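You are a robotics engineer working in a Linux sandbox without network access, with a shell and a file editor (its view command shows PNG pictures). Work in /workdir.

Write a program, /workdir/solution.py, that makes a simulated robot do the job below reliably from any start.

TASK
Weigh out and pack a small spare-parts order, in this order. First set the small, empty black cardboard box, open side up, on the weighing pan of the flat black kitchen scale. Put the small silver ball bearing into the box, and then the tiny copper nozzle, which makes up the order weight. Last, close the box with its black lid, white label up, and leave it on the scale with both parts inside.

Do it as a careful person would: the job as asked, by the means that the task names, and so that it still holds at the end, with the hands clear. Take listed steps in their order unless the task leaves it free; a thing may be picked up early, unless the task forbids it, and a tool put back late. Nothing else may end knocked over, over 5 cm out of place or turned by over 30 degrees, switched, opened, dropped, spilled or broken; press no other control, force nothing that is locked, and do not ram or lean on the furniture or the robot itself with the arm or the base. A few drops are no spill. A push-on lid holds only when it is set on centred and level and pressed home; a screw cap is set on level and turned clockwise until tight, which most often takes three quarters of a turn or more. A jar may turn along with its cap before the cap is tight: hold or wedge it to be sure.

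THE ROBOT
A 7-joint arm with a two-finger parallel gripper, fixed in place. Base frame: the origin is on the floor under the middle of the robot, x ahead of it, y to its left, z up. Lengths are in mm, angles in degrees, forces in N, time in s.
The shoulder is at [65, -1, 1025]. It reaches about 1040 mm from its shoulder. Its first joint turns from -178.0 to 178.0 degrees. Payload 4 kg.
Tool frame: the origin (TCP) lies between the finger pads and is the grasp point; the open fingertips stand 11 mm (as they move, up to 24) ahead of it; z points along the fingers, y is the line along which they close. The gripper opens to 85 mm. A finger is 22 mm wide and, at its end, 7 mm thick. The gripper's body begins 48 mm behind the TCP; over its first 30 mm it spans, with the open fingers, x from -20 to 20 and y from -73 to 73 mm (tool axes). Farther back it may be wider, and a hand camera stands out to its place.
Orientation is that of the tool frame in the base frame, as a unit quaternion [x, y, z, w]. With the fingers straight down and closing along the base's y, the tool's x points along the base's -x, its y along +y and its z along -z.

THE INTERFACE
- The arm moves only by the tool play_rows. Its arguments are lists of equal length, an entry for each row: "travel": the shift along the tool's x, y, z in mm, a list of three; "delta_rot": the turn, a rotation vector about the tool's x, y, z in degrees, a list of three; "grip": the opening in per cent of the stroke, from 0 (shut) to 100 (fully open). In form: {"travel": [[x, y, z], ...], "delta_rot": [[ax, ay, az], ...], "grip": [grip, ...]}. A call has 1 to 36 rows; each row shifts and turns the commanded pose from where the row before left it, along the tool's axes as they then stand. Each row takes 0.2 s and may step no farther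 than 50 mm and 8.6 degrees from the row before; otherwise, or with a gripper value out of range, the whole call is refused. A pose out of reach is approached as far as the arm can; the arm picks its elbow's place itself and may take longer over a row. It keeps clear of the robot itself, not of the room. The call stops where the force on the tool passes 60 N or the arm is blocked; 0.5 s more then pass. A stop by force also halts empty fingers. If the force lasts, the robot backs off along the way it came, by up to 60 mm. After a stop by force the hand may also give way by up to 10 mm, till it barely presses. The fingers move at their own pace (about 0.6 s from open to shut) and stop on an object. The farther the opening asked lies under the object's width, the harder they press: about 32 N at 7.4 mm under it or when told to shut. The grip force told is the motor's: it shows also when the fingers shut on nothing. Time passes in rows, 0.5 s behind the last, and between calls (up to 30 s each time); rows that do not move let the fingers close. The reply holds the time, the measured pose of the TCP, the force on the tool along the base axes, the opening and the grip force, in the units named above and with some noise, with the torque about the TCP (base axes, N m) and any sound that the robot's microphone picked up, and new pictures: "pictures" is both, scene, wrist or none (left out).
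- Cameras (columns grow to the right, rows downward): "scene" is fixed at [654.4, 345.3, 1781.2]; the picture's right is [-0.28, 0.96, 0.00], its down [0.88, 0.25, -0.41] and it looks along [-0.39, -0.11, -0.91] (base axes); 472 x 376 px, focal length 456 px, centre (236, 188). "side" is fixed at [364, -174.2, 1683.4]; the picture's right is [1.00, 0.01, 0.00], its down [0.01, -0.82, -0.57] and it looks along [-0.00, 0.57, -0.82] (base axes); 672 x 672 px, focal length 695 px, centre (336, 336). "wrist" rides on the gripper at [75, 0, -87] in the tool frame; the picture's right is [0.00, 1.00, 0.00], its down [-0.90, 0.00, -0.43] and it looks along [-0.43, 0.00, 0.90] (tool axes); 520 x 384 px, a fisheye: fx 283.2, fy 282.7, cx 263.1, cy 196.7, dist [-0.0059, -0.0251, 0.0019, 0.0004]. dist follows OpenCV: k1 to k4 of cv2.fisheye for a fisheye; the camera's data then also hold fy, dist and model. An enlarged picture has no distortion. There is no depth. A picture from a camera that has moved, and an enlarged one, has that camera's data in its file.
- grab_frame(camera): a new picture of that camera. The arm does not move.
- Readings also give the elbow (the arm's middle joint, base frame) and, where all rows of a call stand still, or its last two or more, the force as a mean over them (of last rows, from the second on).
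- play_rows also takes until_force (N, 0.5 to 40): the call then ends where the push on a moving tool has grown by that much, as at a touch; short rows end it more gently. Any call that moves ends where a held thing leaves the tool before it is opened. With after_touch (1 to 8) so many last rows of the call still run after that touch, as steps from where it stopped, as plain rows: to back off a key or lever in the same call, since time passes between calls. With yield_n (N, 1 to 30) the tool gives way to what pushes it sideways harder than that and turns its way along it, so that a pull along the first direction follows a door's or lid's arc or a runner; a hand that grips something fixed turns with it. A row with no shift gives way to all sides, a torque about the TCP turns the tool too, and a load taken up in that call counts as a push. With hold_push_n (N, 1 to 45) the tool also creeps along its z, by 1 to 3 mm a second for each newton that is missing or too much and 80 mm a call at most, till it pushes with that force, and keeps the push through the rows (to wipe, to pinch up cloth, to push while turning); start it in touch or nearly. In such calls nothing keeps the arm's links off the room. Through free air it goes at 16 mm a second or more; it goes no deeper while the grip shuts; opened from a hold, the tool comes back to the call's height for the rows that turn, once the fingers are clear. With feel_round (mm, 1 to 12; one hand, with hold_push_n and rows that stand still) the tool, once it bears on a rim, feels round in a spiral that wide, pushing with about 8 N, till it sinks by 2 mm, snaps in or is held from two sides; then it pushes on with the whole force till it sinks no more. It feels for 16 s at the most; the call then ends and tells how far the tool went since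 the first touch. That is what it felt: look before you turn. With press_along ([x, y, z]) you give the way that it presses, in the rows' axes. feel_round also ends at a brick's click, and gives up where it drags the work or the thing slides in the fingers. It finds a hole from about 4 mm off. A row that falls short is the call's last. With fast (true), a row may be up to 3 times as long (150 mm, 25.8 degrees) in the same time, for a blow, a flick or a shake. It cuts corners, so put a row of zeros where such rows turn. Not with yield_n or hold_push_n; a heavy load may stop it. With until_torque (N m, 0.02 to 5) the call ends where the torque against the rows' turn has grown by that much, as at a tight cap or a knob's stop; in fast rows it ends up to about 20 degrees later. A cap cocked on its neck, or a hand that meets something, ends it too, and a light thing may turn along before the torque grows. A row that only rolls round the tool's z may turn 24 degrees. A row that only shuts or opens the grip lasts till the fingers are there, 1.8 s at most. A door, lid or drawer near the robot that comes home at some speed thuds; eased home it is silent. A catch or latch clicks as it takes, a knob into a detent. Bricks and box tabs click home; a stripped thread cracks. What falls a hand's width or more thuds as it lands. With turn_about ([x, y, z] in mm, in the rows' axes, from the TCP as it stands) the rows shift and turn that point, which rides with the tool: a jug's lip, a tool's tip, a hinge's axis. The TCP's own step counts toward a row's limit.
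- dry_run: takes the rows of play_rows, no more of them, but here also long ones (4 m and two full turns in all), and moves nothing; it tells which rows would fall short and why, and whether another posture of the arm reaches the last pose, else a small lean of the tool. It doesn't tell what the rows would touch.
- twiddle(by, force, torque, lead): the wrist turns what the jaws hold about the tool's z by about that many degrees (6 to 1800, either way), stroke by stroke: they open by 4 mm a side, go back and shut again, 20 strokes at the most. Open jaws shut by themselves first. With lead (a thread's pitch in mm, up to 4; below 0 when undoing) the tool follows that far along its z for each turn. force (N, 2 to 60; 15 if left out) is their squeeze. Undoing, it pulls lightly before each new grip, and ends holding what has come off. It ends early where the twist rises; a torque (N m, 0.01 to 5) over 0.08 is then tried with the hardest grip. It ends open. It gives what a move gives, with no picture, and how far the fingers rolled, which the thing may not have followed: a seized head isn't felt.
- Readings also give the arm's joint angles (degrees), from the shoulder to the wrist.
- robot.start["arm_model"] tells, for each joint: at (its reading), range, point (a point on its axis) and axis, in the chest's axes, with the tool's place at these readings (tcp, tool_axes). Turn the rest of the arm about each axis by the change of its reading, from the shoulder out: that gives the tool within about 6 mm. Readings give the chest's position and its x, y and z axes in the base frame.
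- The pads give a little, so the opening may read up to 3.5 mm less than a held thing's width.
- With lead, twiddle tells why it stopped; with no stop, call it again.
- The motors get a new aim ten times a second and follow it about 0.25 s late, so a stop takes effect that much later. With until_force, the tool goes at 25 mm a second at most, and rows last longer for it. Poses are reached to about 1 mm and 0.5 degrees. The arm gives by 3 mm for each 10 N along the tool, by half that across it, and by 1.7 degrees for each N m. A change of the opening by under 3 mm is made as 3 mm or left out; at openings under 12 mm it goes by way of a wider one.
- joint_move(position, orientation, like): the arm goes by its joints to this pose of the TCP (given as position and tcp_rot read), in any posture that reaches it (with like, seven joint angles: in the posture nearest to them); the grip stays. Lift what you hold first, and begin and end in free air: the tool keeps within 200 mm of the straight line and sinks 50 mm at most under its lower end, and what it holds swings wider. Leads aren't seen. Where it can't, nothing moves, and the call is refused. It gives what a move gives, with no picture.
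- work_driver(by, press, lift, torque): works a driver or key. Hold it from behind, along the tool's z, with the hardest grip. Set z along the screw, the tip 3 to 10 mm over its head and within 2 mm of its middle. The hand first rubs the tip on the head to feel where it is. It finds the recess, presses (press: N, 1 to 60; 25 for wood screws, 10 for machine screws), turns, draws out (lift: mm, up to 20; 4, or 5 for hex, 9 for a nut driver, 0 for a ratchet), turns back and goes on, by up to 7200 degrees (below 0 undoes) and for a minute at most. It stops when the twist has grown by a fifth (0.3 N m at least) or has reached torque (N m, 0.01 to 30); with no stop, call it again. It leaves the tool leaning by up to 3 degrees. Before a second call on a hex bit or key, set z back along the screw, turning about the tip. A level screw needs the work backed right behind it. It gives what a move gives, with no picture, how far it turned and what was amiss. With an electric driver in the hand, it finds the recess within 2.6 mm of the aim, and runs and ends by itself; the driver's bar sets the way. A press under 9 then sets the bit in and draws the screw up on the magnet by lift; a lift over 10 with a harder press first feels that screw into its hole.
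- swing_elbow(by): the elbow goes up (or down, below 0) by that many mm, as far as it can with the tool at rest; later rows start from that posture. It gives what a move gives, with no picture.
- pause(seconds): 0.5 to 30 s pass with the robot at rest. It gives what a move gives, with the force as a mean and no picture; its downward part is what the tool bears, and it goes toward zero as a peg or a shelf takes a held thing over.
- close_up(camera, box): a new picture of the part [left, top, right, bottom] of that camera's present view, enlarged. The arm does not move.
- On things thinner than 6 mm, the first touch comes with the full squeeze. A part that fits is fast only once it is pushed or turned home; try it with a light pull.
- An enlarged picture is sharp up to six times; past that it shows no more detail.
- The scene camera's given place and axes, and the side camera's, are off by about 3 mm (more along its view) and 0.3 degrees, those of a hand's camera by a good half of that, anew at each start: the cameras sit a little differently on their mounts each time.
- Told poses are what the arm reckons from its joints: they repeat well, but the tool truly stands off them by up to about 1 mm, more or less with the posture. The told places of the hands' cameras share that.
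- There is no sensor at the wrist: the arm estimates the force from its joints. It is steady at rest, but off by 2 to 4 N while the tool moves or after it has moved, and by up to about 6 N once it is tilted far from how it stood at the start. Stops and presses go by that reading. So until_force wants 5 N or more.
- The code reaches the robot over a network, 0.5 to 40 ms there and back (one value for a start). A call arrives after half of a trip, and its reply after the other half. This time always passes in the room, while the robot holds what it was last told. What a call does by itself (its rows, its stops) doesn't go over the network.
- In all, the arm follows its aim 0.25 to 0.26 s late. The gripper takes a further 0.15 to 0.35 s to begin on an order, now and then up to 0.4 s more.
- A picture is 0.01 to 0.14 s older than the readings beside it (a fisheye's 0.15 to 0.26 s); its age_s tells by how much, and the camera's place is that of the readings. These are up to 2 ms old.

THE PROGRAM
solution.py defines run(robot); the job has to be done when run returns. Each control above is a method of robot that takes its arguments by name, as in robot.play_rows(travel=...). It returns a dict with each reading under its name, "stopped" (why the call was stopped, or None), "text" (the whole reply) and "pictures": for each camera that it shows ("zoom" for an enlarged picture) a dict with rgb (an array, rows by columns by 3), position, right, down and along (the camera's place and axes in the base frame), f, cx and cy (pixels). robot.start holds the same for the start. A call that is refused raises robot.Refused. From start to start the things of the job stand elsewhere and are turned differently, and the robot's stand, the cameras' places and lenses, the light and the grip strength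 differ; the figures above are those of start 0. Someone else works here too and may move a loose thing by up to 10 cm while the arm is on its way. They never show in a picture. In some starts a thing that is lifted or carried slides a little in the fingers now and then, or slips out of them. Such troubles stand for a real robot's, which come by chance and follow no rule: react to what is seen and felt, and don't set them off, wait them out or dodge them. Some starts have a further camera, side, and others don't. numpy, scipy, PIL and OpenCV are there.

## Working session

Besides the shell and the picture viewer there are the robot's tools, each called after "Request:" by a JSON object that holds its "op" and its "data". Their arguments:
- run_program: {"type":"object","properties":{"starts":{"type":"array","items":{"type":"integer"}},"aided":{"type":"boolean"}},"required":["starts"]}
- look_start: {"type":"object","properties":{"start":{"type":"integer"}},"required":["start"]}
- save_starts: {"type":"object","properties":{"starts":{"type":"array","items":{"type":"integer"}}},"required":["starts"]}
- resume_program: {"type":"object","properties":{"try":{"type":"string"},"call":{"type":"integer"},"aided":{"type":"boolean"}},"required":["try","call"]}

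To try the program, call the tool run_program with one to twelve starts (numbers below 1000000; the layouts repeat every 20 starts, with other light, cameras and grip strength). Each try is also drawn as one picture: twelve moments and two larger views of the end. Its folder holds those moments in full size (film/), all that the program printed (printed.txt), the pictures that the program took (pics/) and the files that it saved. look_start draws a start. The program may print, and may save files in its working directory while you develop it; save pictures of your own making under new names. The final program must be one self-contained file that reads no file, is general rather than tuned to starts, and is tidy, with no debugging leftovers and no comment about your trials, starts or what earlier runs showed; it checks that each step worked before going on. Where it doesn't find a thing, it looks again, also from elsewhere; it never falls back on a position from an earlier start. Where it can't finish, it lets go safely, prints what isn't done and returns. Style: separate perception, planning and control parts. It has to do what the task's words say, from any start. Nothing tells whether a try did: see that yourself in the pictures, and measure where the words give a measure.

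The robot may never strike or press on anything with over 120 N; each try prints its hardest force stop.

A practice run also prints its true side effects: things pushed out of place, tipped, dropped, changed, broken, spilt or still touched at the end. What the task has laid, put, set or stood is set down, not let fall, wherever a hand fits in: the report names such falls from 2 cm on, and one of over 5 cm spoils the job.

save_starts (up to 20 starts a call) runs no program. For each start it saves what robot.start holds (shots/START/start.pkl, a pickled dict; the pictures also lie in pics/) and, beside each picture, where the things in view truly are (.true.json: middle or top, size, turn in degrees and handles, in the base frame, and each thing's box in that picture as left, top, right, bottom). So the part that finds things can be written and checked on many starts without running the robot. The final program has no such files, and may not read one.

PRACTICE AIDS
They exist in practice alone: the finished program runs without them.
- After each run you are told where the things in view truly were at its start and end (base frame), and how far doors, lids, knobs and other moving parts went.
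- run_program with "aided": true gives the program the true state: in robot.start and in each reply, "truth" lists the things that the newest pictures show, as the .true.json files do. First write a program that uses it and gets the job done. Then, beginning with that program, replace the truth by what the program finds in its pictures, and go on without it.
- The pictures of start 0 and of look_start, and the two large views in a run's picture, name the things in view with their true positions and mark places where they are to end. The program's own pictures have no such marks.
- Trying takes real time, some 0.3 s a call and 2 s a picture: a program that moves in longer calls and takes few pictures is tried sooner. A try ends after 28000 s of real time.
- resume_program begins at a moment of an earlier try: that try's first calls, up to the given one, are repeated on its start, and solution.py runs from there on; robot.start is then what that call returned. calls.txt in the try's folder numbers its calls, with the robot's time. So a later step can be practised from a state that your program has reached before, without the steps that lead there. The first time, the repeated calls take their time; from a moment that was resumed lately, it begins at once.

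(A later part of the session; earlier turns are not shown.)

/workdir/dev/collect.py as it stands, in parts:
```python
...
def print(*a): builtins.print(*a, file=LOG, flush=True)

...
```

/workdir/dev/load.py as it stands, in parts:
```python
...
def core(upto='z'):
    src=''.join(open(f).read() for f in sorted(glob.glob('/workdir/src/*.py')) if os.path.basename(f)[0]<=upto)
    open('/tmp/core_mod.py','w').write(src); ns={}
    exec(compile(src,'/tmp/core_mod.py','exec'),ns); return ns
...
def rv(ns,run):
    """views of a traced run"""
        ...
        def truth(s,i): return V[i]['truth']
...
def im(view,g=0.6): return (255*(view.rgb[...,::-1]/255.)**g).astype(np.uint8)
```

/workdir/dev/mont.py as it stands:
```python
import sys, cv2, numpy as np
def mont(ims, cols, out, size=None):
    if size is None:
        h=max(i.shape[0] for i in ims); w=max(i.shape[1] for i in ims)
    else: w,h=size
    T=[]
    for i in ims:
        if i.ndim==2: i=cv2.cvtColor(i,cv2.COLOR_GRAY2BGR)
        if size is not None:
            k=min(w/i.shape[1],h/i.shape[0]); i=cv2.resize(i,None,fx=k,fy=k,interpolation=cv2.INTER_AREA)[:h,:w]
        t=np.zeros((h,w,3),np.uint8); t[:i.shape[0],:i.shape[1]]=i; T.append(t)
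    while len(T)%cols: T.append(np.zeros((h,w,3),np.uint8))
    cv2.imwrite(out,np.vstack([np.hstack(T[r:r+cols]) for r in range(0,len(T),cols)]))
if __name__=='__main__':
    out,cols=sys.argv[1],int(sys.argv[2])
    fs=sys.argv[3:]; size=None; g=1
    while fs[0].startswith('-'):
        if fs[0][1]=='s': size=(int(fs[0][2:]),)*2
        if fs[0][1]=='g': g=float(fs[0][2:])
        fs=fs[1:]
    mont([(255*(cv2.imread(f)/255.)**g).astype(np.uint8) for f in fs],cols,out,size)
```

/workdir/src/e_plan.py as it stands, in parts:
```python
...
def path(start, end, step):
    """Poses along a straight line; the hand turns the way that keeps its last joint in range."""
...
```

```bash
cd /workdir && grep -A200 INJECTED runs/013_start3/log.txt | grep -E "^(contents|is_closed)" | cut -c1-170 | head -12; grep -A100 INJECTED runs/013_start14/log.txt | grep -E "^(find\( box|confirm)" | cut -c1-170 | head -16; cat > /tmp/a.py <<'E'
import sys; sys.path.insert(0,'/workdir/dev')
from load import *
ns=core('d'); V=rv(ns,'013_start14'); W=rv(ns,'013_start3')
import re
l=open('/workdir/runs/013_start3/log.txt').read().split('INJECTED')[1]
ids=[int(x) for x in re.findall(r'contents\( V(\d+)',l)][:3]; print(ids,[W.truth(i)['copper nozzle'] for i in ids[:1]])
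mont([im(V[i],0.5) for i in (25,26)]+[im(W[i],0.5) for i in ids[:2]],4,'/workdir/v/a.png',(380,380))
E
python3 /tmp/a.py
```

```text
contents( V41 [446.2 543.4 897.0 y45.4 t0.0]) -> {bearing[447.6 537.7 899.0 y45.4 t0.0],nozzle[449.3 543.1 899.0 y-158.3 t0.0]} 0.0s
contents( V46 [445.5 543.5 896.6 y45.5 t0.0]) -> {bearing[447.0 538.5 898.6 y45.5 t0.0],nozzle[448.1 542.9 898.6 y147.7 t0.0]} 0.0s
is_closed([445.7 547.4 906.9 y45.5 t0.2] [445.5 543.5 896.6 y45.5 t0.0]) -> False 0.0s
contents( V50 [445.3 547.3 896.6 y45.7 t0.0]) -> {bearing[446.7 542.4 898.6 y45.7 t0.0],nozzle[447.8 547.1 898.6 y-146.7 t0.0]} 0.0s
contents( V51 [445.1 546.8 896.9 y45.6 t0.0]) -> {bearing[446.5 541.9 898.9 y45.6 t0.0],nozzle[447.7 546.3 898.9 y-119.5 t0.0]} 0.0s
is_closed([445.2 550.5 907.2 y45.6 t0.1] [445.1 546.8 896.9 y45.6 t0.0]) -> False 0.0s
contents( V55 [444.3 549.4 896.9 y45.7 t0.0]) -> {bearing[445.8 544.5 898.9 y45.7 t0.0],nozzle[447.0 549.3 898.9 y154.4 t0.0]} 0.0s
is_closed([444.4 552.8 907.2 y45.9 t0.3] [444.3 549.4 896.9 y45.7 t0.0]) -> False 0.0s
contents( V62 [444.0 551.6 897.0 y45.8 t0.0]) -> {bearing[445.1 546.3 899.0 y45.8 t0.0],nozzle[446.9 551.9 899.0 y-170.1 t0.0]} 0.0s
contents( V67 [443.4 552.3 897.2 y45.9 t0.0]) -> {bearing[444.9 547.4 899.2 y45.9 t0.0],nozzle[446.1 552.0 899.2 y-140.2 t0.0]} 0.0s
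is_closed([442.7 555.8 907.2 y45.9 t1.4] [443.4 552.3 897.2 y45.9 t0.0]) -> False 0.0s
contents( V71 [443.1 555.7 897.0 y45.8 t0.0]) -> {bearing[443.2 552.2 899.0 y45.8 t0.0],nozzle[444.5 557.2 899.0 y-123.2 t0.0]} 0.0s
find( box V14 [465.7 433.9 914.2] 16 True) -> 0.83[476.3 421.0 879.9 y45.0 t0.0] 0.1s TRUE [473.0, 426.0, 897.0] y51.0 t27 foot880.0
find( box V15 [476.3 421.  879.9] 12) -> None 0.5s TRUE [473.0, 426.0, 897.0] y51.0 t27 foot880.0
find( box V16 [476.3 421.  879.9] 16 True) -> 0.84[477.5 419.8 879.9 y45.0 t0.0] 0.0s TRUE [473.0, 426.0, 897.0] y51.0 t27 foot880.0
find( box V17 [477.5 419.8 879.9] 12) -> None 0.5s TRUE [473.0, 426.0, 897.0] y51.0 t27 foot880.0
find( box V18 [477.5 419.8 879.9] 16 True) -> 0.84[477.5 419.8 879.9 y45.0 t0.0] 0.0s TRUE [473.0, 426.0, 897.0] y51.0 t27 foot880.0
find( box V19 [477.5 419.8 879.9] 12) -> 0.67[477.1 425.5 873.7 y51.3 t0.0] 0.5s TRUE [473.0, 426.0, 897.0] y51.0 t27 foot880.0
find( box V22 [477.1 425.5 873.7] 16 True) -> 0.83[477.1 420.8 879.9 y45.0 t0.0] 0.1s TRUE [473.0, 426.0, 897.0] y51.0 t27 foot880.0
find( box V23 [477.1 420.8 879.9] 12) -> None 0.5s TRUE [473.0, 426.0, 897.0] y51.0 t27 foot880.0
find( box V24 [477.1 420.8 879.9] 16 True) -> 0.83[478.3 419.6 879.9 y45.0 t0.0] 0.0s TRUE [473.0, 426.0, 897.0] y51.0 t27 foot880.0
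find( box V25 [478.3 419.6 879.9] 12) -> 0.65[476.7 424.7 873.6 y51.4 t0.0] 0.4s TRUE [473.0, 426.0, 897.0] y51.0 t27 foot880.0
confirm( box V26 [476.7 424.7 873.6 y51.4 t0.0]) -> [471.7 428.6 870.7 y52.0 t0.0] 0.6s TRUE [473.0, 426.0, 897.0] y51.0 t27 foot880.0
find( box V27 [476.7 424.7 873.6] 16 True) -> 0.83[477.8 421.2 879.9 y45.0 t0.0] 0.1s TRUE [473.0, 426.0, 897.0] y51.0 t27 foot880.0
find( box V28 [477.8 421.2 879.9] 12) -> None 0.7s TRUE [473.0, 426.0, 897.0] y51.0 t27 foot880.0
find( box V29 [477.8 421.2 879.9] 16 True) -> 0.84[477.8 421.2 879.9 y45.0 t0.0] 0.0s TRUE [473.0, 426.0, 897.0] y51.0 t27 foot880.0
find( box V30 [477.8 421.2 879.9] 12) -> None 0.5s TRUE [473.0, 426.0, 897.0] y51.0 t27 foot880.0
find( box V31 [477.8 421.2 879.9] 16 True) -> 0.84[477.8 421.2 879.9 y45.0 t0.0] 0.0s TRUE [473.0, 426.0, 897.0] y51.0 t27 foot880.0
[41, 46, 50] [{'name': 'copper nozzle', 'centre': [449.0, 544.0, 913.0], 'size': [8.0, 7.0, 12.0], 'yaw': -57.0, 'tilt': 0, 'foot_top_z': [907.0, 919.0]}]
```

View /workdir/v/a.png

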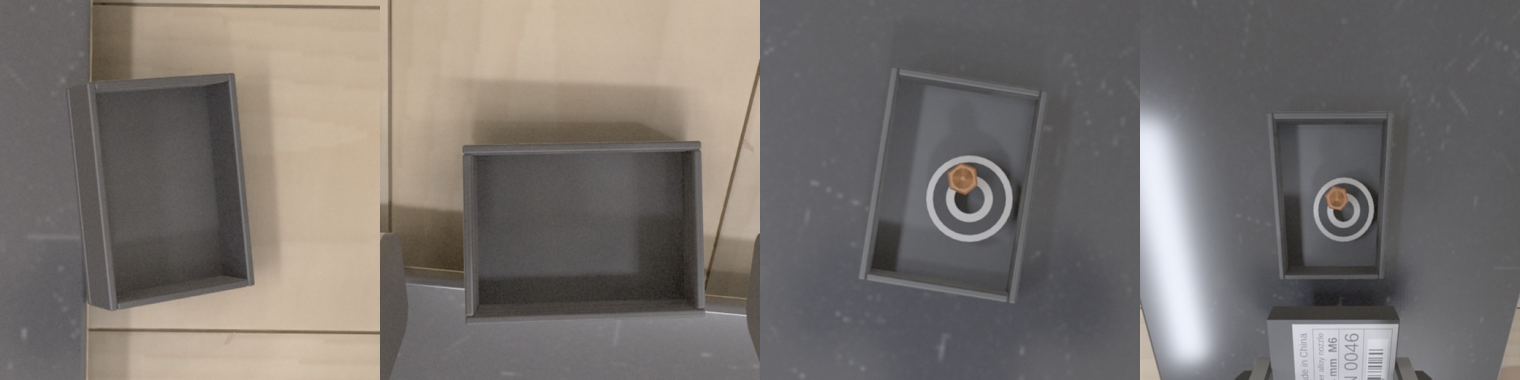

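```bash
cd /workdir; cat dev/build.sh; wc -l src/*.py; cat src/a_geom.py src/b_view.py
```

```text
#!/bin/bash
cd /workdir; cat src/*.py > solution.py; [ "$1" = t ] && cat dev/trace.py >> solution.py; [ -n "$2" ] && cat $2 >> solution.py; python3 -m py_compile solution.py && wc -l solution.py
  106 src/a_geom.py
  110 src/b_view.py
  212 src/c_find.py
  160 src/d_scene.py
  197 src/e_plan.py
  109 src/f_arm.py
  317 src/g_job.py
 1211 total
"""Weigh out and pack a spare-parts order: box on the scale, bearing in, nozzle in, lid on.

Lengths are in mm, angles in degrees, forces in N. The parts of this file are geometry,
perception (hand camera only), planning, control, and the job that ties them together.
"""
from collections import namedtuple

import cv2
import numpy as np
from scipy import ndimage
from scipy.spatial.transform import Rotation

# Sizes of the things. A thing's frame has its origin in the middle of its underside, z up.
SCALE = np.array([216.0, 168.0, 18.0])      # x runs from the display to the far end
DISPLAY = (-98.0, -73.0, -30.0, 30.0)       # x from, x to, y from, y to
BUTTON = np.array([-87.0, -57.0, 21.0])     # the top of the tare button
PAN_MIDDLE, PAN = np.array([18.0, 0.0, 18.0]), np.array([140.0, 146.0])
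BOX, WALL, FLOOR = np.array([53.5, 39.5, 15.0]), 1.55, 2.0
LID, LID_WALL = np.array([58.8, 44.8, 13.0]), 2.0
LABEL = (-28.0, 28.0, -22.0, 14.0)          # on the lid's top, with the barcode towards -y
BEARING, BORE, SEAL = np.array([22.0, 22.0, 7.0]), 4.0, (6.1, 9.3)      # radii: bore, dark seal
NOZZLE = np.array([8.0, 8.0, 12.0])

# The hand, in the tool frame.
FINGER_WIDTH, FINGER_END, FINGER_THICK = 22.0, 7.0, 13.0
FULL_OPENING = 85.0
CAMERA_PLACE, CAMERA_PITCH = np.array([75.0, 0.0, -87.0]), 25.5

UP = np.array([0.0, 0.0, 1.0])


# ----------------------------------------------------------------------------- geometry

class Pose:
    """A place p and an orientation R. Calling it maps points from its frame to the outer one."""

    def __init__(self, p=(0, 0, 0), R=np.eye(3)):
        self.p, self.R = np.array(p, float), np.array(R, float)

    def __call__(self, points):
        return np.asarray(points, float) @ self.R.T + self.p

    def __matmul__(self, other):
        return Pose(self(other.p), self.R @ other.R)

    def inverse(self):
        return Pose(-self.p @ self.R, self.R.T)

    def shifted(self, by):
        return Pose(self.p + by, self.R)

    @property
    def yaw(self):
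        return np.degrees(np.arctan2(self.R[1, 0], self.R[0, 0]))

    @property
    def tilt(self):
        return np.degrees(np.arccos(np.clip(abs(self.R[2, 2]), 0, 1)))


def turn(vector):
    return Rotation.from_rotvec(np.array(vector, float), degrees=True).as_matrix()


def turn_of(R):
    return Rotation.from_matrix(R).as_rotvec(degrees=True)


def level(x, y, z, yaw=0.0):
    return Pose([x, y, z], turn(yaw * UP))


def direction(angle):
    return np.array([np.cos(np.radians(angle)), np.sin(np.radians(angle)), 0.0])


def nearest(angle, to, period=360.0):
    """The equivalent of an angle that lies nearest to another."""
    return angle + period * np.round((to - angle) / period)


def apart(a, b):
    """The horizontal distance between two points."""
    return float(np.hypot(a[0] - b[0], a[1] - b[1]))


def rectangle(x0, x1, y0, y1, z):
    """Corners, anticlockwise as seen from above."""
    return np.array([[x0, y0, z], [x1, y0, z], [x1, y1, z], [x0, y1, z]], float)


def outline(size, z, inset=0.0):
    x, y = size[0] / 2 - inset, size[1] / 2 - inset
    return rectangle(-x, x, -y, y, z)


def circle(radius, z, count=24):
    return np.array([radius * direction(a) + z * UP for a in np.arange(count) * 360 / count])


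def fingertip(opening):
    """How far the fingertips stand ahead of the TCP; they swing forward as the jaws shut."""
    return np.sqrt(57.5 ** 2 - (opening / 2 - 5.5) ** 2) - 32.4


MOUNT = Pose(CAMERA_PLACE, turn([0, -CAMERA_PITCH, 0]) @ turn([0, 0, 90]))


# ----------------------------------------------------------------------------- perception

class View:
    """An enlarged (pinhole) picture of the hand camera, and the pose that it was taken from."""

    def __init__(self, picture, tool, mount):
        self.tool, self.camera = tool, tool @ mount
        self.f, self.centre = picture["f"], np.array([picture["cx"], picture["cy"]])
        self.rgb = picture["rgb"].astype(np.float32)
        self.grey = np.log(self.rgb.mean(2) + 8)
        red, green, blue = cv2.split(np.log(cv2.GaussianBlur(self.rgb, (0, 0), 0.8) + 8))
        self.warm, self.red = red - blue, red - green

    def project(self, points):
        q = self.camera.inverse()(points)
        return self.centre + self.f * q[..., :2] / np.maximum(q[..., 2:], 1.0)

    def resolution(self, point):
        """Pixels per mm at a point."""
        return self.f / max(self.camera.inverse()(point)[2], 1.0)

    def slid(self, point, z):
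        """The point at a height that shows at the same place in the picture as another."""
        ray = point - self.camera.p
        return self.camera.p + ray * (z - self.camera.p[2]) / ray[2]

    def middle(self, z):
        """The point at a height that shows in the middle of the picture."""
        return self.slid(self.camera([*(np.array(self.grey.shape[::-1]) / 2 - self.centre), self.f]), z)

    def on_plane(self, layer, plane, half, k):
        """A layer of the picture laid onto a plane, k pixels per mm; NaN where it is unseen."""
        n = round(half * k)
        seen = self.camera.inverse() @ plane
        lens = np.array([[self.f, 0, self.centre[0]], [0, self.f, self.centre[1]], [0, 0, 1]])
        H = lens @ np.column_stack([seen.R[:, :2] / k, seen([-n / k, -n / k, 0])])
        return cv2.warpPerspective(layer, H, (2 * n + 1,) * 2, borderValue=np.nan,
                                   flags=cv2.INTER_LINEAR | cv2.WARP_INVERSE_MAP)


def pieces(corners, sign, length=9.0, closed=True):
    """Cuts a line into short edges (a, b, sign); sign is +1 if its left is brighter, 0 if unknown."""
    ends = list(corners) + list(corners[:1]) * closed
    edges = []
    for a, b in zip(ends, ends[1:]):
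        cuts = np.linspace(a, b, 1 + max(1, round(np.linalg.norm(b - a) / length)))
        edges += [(p, q, sign) for p, q in zip(cuts, cuts[1:])]
    return edges


def fit_edges(view, edges, pose, slack, reaches=(2.0, 1.0, 0.6, 0.4), squash=(0, 0, 0)):
    """Moves a model's edges onto those in the picture, searching ever less far from them.

    slack is the doubt about the pose's three shifts and three turns, in its own axes, and
    squash that about its size along them. Returns the fitted pose and, for each edge, the
    step in brightness that was found on it.
    """
    a, b, sign = (np.array(column, float) for column in zip(*edges))
    middle, slack = (a + b) / 2, np.array(slack, float)
    offsets = np.linspace(-3, 3, 61)

    def moved(x):
        return pose @ Pose(x[:3] * slack[:3], turn(x[3:6] * slack[3:]) * (1 + x[6] * np.array(squash)))

    x, rows = np.zeros(7), np.arange(len(a))
    for reach in reaches:
        now = moved(x)
        k = view.resolution(now(middle.mean(0)))
        pa, pb = view.project(now(a)), view.project(now(b))
        left = (pb - pa)[:, ::-1] * [1, -1] / np.linalg.norm(pb - pa, axis=1)[:, None]
        along = pa[:, None] + (pb - pa)[:, None] * np.linspace(0.05, 0.95, 15)[:, None]
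        spots = along[:, :, None] + left[:, None, None] * (offsets * reach * k)[:, None]
        spots = spots.reshape(-1, len(offsets), 2).astype(np.float32)
        shade = cv2.remap(view.grey, spots, None, cv2.INTER_LINEAR, borderMode=cv2.BORDER_REPLICATE)
        profile = np.sqrt(np.exp(shade).reshape(len(a), -1, len(offsets)).mean(1))
        blur = max(0.8 / k, 0.15 * reach) / (0.1 * reach)
        step = ndimage.gaussian_filter1d(profile, blur, order=1, mode="nearest") * blur * 2.5
        step = np.where(sign[:, None] == 0, abs(step), step * sign[:, None])
        crest = (step > np.roll(step, 1, 1)) & (step >= np.roll(step, -1, 1)) & (step > 0)
        best = np.argmax(crest * step * np.exp(-offsets ** 2 / 2), axis=1).clip(1, len(offsets) - 2)
        before, peak, after = (step[rows, best + i] for i in (-1, 0, 1))
        fine = (before - after) / np.minimum(2 * (before - 2 * peak + after), -1e-9)
        found = (offsets[best] + 0.1 * fine.clip(-1, 1)) * reach
        strength = peak * crest[rows, best]
        origin = view.project(now(middle))

        def miss(x):
            return np.sum((view.project(moved(x)(middle)) - origin) * left, axis=1) / k - found

        for _ in range(4):
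            error = miss(x)
            J = np.array([miss(x + 0.01 * unit) - error for unit in np.eye(7)]).T / 0.01
            weight = np.minimum(strength, 1.0) / (1 + (2 * error / reach) ** 2) / (0.3 * reach) ** 2
            x = x - np.linalg.solve(J.T * weight @ J + np.eye(7), J.T * weight @ error + x)
    return moved(np.append(x[:6], 0)), strength * (abs(miss(x)) < max(0.3, 0.8 / k))


def calibrate_mount(pictures):
    """Finds the camera's true place on the hand from the outline of the fully open fingers."""
    blend = dict(pictures[0], rgb=np.mean([picture["rgb"] for picture in pictures], axis=0))
    tip, side, edges = fingertip(FULL_OPENING), FINGER_WIDTH / 2, []
    for sign in (1, -1):
        y = sign * FULL_OPENING / 2
        edges += pieces(np.array([[side - 5, y, tip], [5 - side, y, tip]]), -sign, 4, False)
        edges += pieces(np.array([[-side, y, tip - 6], [-side, y, tip - 22]]), -sign, 4, False)
    view = View(blend, Pose(), MOUNT)
    fingers, steps = fit_edges(view, edges, Pose(), [3, 3, 3, 0, 0, 0])
    return MOUNT.shifted(-fingers.p) if np.mean(steps > 0.3) > 0.8 else MOUNT
```

```bash
cd /workdir; cat src/c_find.py
```

```text
Bench = namedtuple("Bench", "z warm red")           # its height and its wood's colour
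Sighting = namedtuple("Sighting", "score pose")


def measure_bench(views):
    """The wood's colour, and the height at which the wood looks alike in overlapping views."""
    grey, warm, red = (np.array([getattr(v, name) for v in views]) for name in ("grey", "warm", "red"))
    light = grey > np.percentile(grey, 60)
    bench = Bench(None, np.median(warm[light]), np.median(red[light]))
    grains = []
    for view in views:
        grain = cv2.GaussianBlur(view.grey, (0, 0), 1.2) - cv2.GaussianBlur(view.grey, (0, 0), 5)
        wood = cv2.erode(np.uint8(neutral(view, bench) < 0.5), np.ones((9, 9), np.uint8))
        grains.append(np.tanh(grain / 0.03) * wood)
    x, y, top = np.mean([view.camera.p for view in views], axis=0)

    def likeness(z):
        laid = np.nan_to_num([v.on_plane(g, level(x, y, z), 450, 0.5) for v, g in zip(views, grains)])
        return (laid.sum(0) ** 2).sum() / (laid ** 2).sum()

    z = max(np.arange(top - 600, top - 250, 4.0), key=likeness)
    return bench._replace(z=max(z + np.arange(-4, 4.1, 0.25), key=likeness))


def neutral(view, bench):
    """0 on bare wood, 1 on black, white or steel things and on the hand itself."""
    dark = np.percentile(view.grey, 90) - 1.3 - view.grey
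    return np.clip(np.maximum((bench.warm - view.warm - 0.04) / 0.16, dark / 0.2), 0, 1).astype(np.float32)


def distinct(sightings, gap, count=4):
    """The best sightings that are not one and the same."""
    kept = []
    for one in sorted(sightings, key=lambda s: -s.score):
        if len(kept) < count and all(apart(one.pose.p, other.pose.p) > gap for other in kept):
            kept.append(one)
    return kept


def peaks(scores, plane, k, gap, count=3):
    """The highest places of a map that is centred on a plane's origin."""
    scores, r, found = np.nan_to_num(scores, nan=-9), round(gap * k), []
    for _ in range(count):
        row, column = np.unravel_index(np.argmax(scores), scores.shape)
        place = (np.array([column, row]) - len(scores) // 2) / k
        found.append(Sighting(float(scores[row, column]), plane @ level(*place, 0)))
        scores[max(0, row - r):row + r + 1, max(0, column - r):column + r + 1] = -9
    return found


def sweep(view, layers, size, pattern, support, half, k, yaws, gap=20):
    """Scores a pattern at every place and yaw within half of the support's origin.

    The pattern gets, for each layer, a function that gives the layer's mean over a
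    rectangle (x from, x to, y from, y to) on the thing's top; unseen parts count as 0.
    """
    n, margin = round(half * k), round((size[0] / 2 + 20) * k)
    blur = max(0.3, 0.4 * view.resolution(support.p) / k)
    layers = [cv2.GaussianBlur(layer, (0, 0), blur) for layer in layers]

    def means(layer, top):
        sums = cv2.integral(np.nan_to_num(view.on_plane(layer, top, (n + margin) / k, k)), sdepth=cv2.CV_64F)

        def mean(*bounds):
            x0, x1, y0, y1 = (margin + int(np.floor(bound * k + 1)) for bound in bounds)
            strip = sums[y1:y1 + 2 * n + 1] - sums[y0:y0 + 2 * n + 1]
            return (strip[:, x1:x1 + 2 * n + 1] - strip[:, x0:x0 + 2 * n + 1]) / ((x1 - x0) * (y1 - y0))
        return mean

    found = []
    for yaw in yaws:
        top = support @ level(0, 0, size[2], yaw)
        scores = pattern(*[means(layer, top) for layer in layers])
        found += peaks(scores, support @ level(0, 0, 0, yaw), k, gap)
    return distinct(found, gap)


def bands(x0, x1, y0, y1, start, end, trim=0.0):
    """The four strips that lie from start to end outside a rectangle's sides; +y comes last."""
    return [(x0 - end, x0 - start, y0 + trim, y1 - trim), (x1 + start, x1 + end, y0 + trim, y1 - trim),
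            (x0 + trim, x1 - trim, y0 - end, y0 - start), (x0 + trim, x1 - trim, y1 + start, y1 + end)]


def bounds_of(size):
    return -size[0] / 2, size[0] / 2, -size[1] / 2, size[1] / 2


def spot_scale(view, bench, support, half):
    """A large slab that is not wood, with a bright, greenish display near one end."""
    def pattern(slab, grey, red):
        inside = [slab(*band) for band in bands(*bounds_of(SCALE), -14, -2, 20)]
        outside = [slab(*band) for band in bands(*bounds_of(SCALE), 2, 14, 20)]
        steps = np.sort(np.subtract(inside, outside) / 2, axis=0)
        around = bands(*DISPLAY, 2, 8)
        lit = grey(*DISPLAY) - np.mean([grey(*band) for band in around], axis=0)
        green = np.mean([red(*band) for band in around], axis=0) - red(*DISPLAY)
        display = np.clip(lit / 0.6, 0, 1) / 2 + np.clip(green / 0.08, 0, 1) / 2
        return (steps.mean(0) + steps[1] + display) / 3
    layers = [2 * neutral(view, bench) - 1, view.grey, view.red]
    return sweep(view, layers, SCALE, pattern, support, half, 0.4, range(0, 360, 5))


def spot_box(view, bench, support, half):
    """A black patch of the box's size with wood round it."""
    def pattern(black, wood):
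        inside = np.min([black(*band) for band in bands(*bounds_of(BOX), -14, -2, 2)], axis=0)
        outside = np.sort([wood(*band) for band in bands(*bounds_of(BOX), 4, 11)], axis=0)
        return inside * (outside.mean(0) + outside[1]) / 2
    black = np.clip((np.percentile(view.grey, 90) - 0.4 - view.grey) / 0.4, 0, 1).astype(np.float32)
    layers = [black, 1 - neutral(view, bench)]
    return sweep(view, layers, BOX * [1, 1, 0.5], pattern, support, half, 0.6, range(0, 180, 15))


def spot_rim(view, bench, support, half, yaws=range(0, 180, 3)):
    """The two edges of the box's rim on all four sides; this works on the black pan too."""
    def pattern(shade):
        total = 0
        for part in (-1, 1):
            x, y = np.sort([2 * part, (BOX[0] / 2 - 3) * part]), np.sort([2 * part, (BOX[1] / 2 - 3) * part])
            inner, rim, outer = (
                np.array([shade(*band[:2], *y) for band in strips[:2]] + [shade(*x, *band[2:]) for band in strips[2:]])
                for strips in (bands(*bounds_of(BOX), *span) for span in ((-WALL - 1, -WALL), (-WALL, 0), (0, 1))))
            total = total + (np.tanh(abs(rim - inner) / 0.15) + np.tanh(abs(rim - outer) / 0.15)) / 4
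        return (total.min(0) + total.mean(0)) / 2
    return sweep(view, [view.grey], BOX, pattern, support, half, 2.0, yaws, 1.2)


def spot_lid(view, bench, support, half, yaws=range(0, 360, 8)):
    """A white label with a barcode along one side and a black strip along the other."""
    def pattern(blue):
        inside = [blue(*band) for band in bands(*LABEL, -2.5, 0, 3)]
        outside = [blue(*band) for band in bands(*LABEL, 0, 2.5, 3)]
        steps = np.tanh(np.subtract(inside, outside) / 0.4)
        strip = blue(-25, 25, -30, -24) - blue(-25, 25, 15, 21)
        bars = [blue(-26, -20, *y) + blue(20, 26, *y) - 2 * blue(-18, 18, *y) for y in ((-17.5, -12.5), (4.5, 9.5))]
        way_round = np.tanh(strip / 0.5) + np.tanh((bars[0] - bars[1]) / 0.4)
        return 0.5 * steps.min(0) + 0.3 * steps.mean(0) + 0.1 * way_round
    return sweep(view, [np.log(view.rgb[..., 2] + 8)], LID, pattern, support, half, 0.6, yaws)


def spot_bearing(view, bench, support, half):
    """Two bright steel rings with a dark seal between them."""
    k = 2.0
    grey = cv2.GaussianBlur(view.grey, (0, 0), max(0.3, 0.4 * view.resolution(support.p) / k))
    grey = view.on_plane(grey, support @ level(0, 0, BEARING[2]), half, k)
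    unseen, grey = np.float32(np.isnan(grey)), np.nan_to_num(grey)
    radius = np.hypot(*np.mgrid[-12 * k:12 * k + 1, -12 * k:12 * k + 1]) / k
    face = (radius > BORE) & (radius < BEARING[0] / 2 - 0.3)
    weight = face / face.sum()
    rings = np.clip(abs(radius - np.mean(SEAL)) - np.ptp(SEAL) / 2, -0.7, 0.7)
    rings -= (rings * weight).sum()
    rings /= np.sqrt((rings ** 2 * weight).sum())
    spread = cv2.filter2D(grey ** 2, -1, weight) - cv2.filter2D(grey, -1, weight) ** 2
    scores = cv2.filter2D(grey, -1, rings * weight) / np.sqrt(spread.clip(0) + 0.1 ** 2)
    return peaks(np.where(cv2.filter2D(unseen, -1, weight) < 0.01, scores, 0), support, k, BEARING[0] / 2)


def copper_patches(view, bench, support, half):
    """Small patches that are redder than the wood: sighting (x along the patch), length, breadth."""
    k = 3.0
    red = cv2.GaussianBlur(view.red, (0, 0), max(0.3, 0.4 * view.resolution(support.p)))
    red = np.nan_to_num(view.on_plane(red, support @ level(0, 0, NOZZLE[2] / 2), half, k) - bench.red)
    disc = cv2.getStructuringElement(cv2.MORPH_ELLIPSE, (7, 7))
    mask = cv2.morphologyEx(np.uint8(red > 0.15), cv2.MORPH_CLOSE, disc)
    for contour in cv2.findContours(mask, cv2.RETR_EXTERNAL, cv2.CHAIN_APPROX_SIMPLE)[0]:
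        m = cv2.moments(cv2.convexHull(contour))
        if not 15 < m["m00"] / k ** 2 < 170:
            continue
        left, top, width, height = cv2.boundingRect(contour)
        redness = np.percentile(red[top:top + height, left:left + width], 80)
        place = (np.array([m["m10"], m["m01"]]) / m["m00"] - len(red) // 2) / k
        spreads, axes = np.linalg.eigh(np.array([[m["mu20"], m["mu11"]], [m["mu11"], m["mu02"]]]) / m["m00"])
        breadth, length = 4 * np.sqrt(spreads) / k
        score = min(redness / 0.35, 1) * min(breadth / 6, 1) * min(16 / length, 1) ** 2
        yaw = np.degrees(np.arctan2(axes[1, 1], axes[0, 1]))
        yield Sighting(score, support @ level(*place, 0, yaw)), length, breadth


def spot_nozzle(view, bench, support, half):
    return distinct([one for one, _, _ in copper_patches(view, bench, support, half)], NOZZLE[0])


def is_lying(view, bench, nozzle):
    """Whether the nozzle, seen from straight above, is on its side."""
    return any(length > 1.35 * breadth for _, length, breadth in copper_patches(view, bench, nozzle, 12))


def fit_box(view, guess):
    """The rim's two edges are easily taken for one another, so the fit is tried a wall's width aside too."""
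    edges = pieces(outline(BOX, BOX[2]), 0) + pieces(outline(BOX, BOX[2], WALL), 0)

    def best_from(poses):
        fits = [fit_edges(view, edges, pose, (2, 2, 1.5, 0, 0, 3), (1.0, 0.6, 0.4)) for pose in poses]
        return max((Sighting(np.tanh(steps / 0.15).mean(), pose) for pose, steps in fits), key=lambda s: s.score)

    first = best_from([guess @ level(0, 0, 0, yaw) for yaw in (-3, 0, 3)])
    again = Pose(view.slid(first.pose.p + BOX[2] * UP, guess.p[2] + BOX[2]) - BOX[2] * UP, first.pose.R)
    return best_from([first.pose] + [again @ level(x, y, 0) for x in (-WALL, 0, WALL) for y in (-WALL, 0, WALL)])


def fit_lid(view, guess, squash=(0, 0, 0)):
    edges = pieces(rectangle(*LABEL, LID[2]), 1)
    pose, steps = fit_edges(view, edges, guess, (4, 4, 4, 5, 5, 6), (4, 3, 2, 1, 0.6, 0.4), squash)
    return Sighting(np.mean(steps > 0.8), pose)


def fit_bearing(view, guess):
    edges = pieces(circle(SEAL[0], BEARING[2]), 1) + pieces(circle(SEAL[1], BEARING[2]), -1)
    pose, steps = fit_edges(view, edges, guess, (3, 3, 1.5, 8, 8, 0), (1.5, 1, 0.6, 0.4))
    return Sighting(np.mean(steps > 0.5), pose)
```

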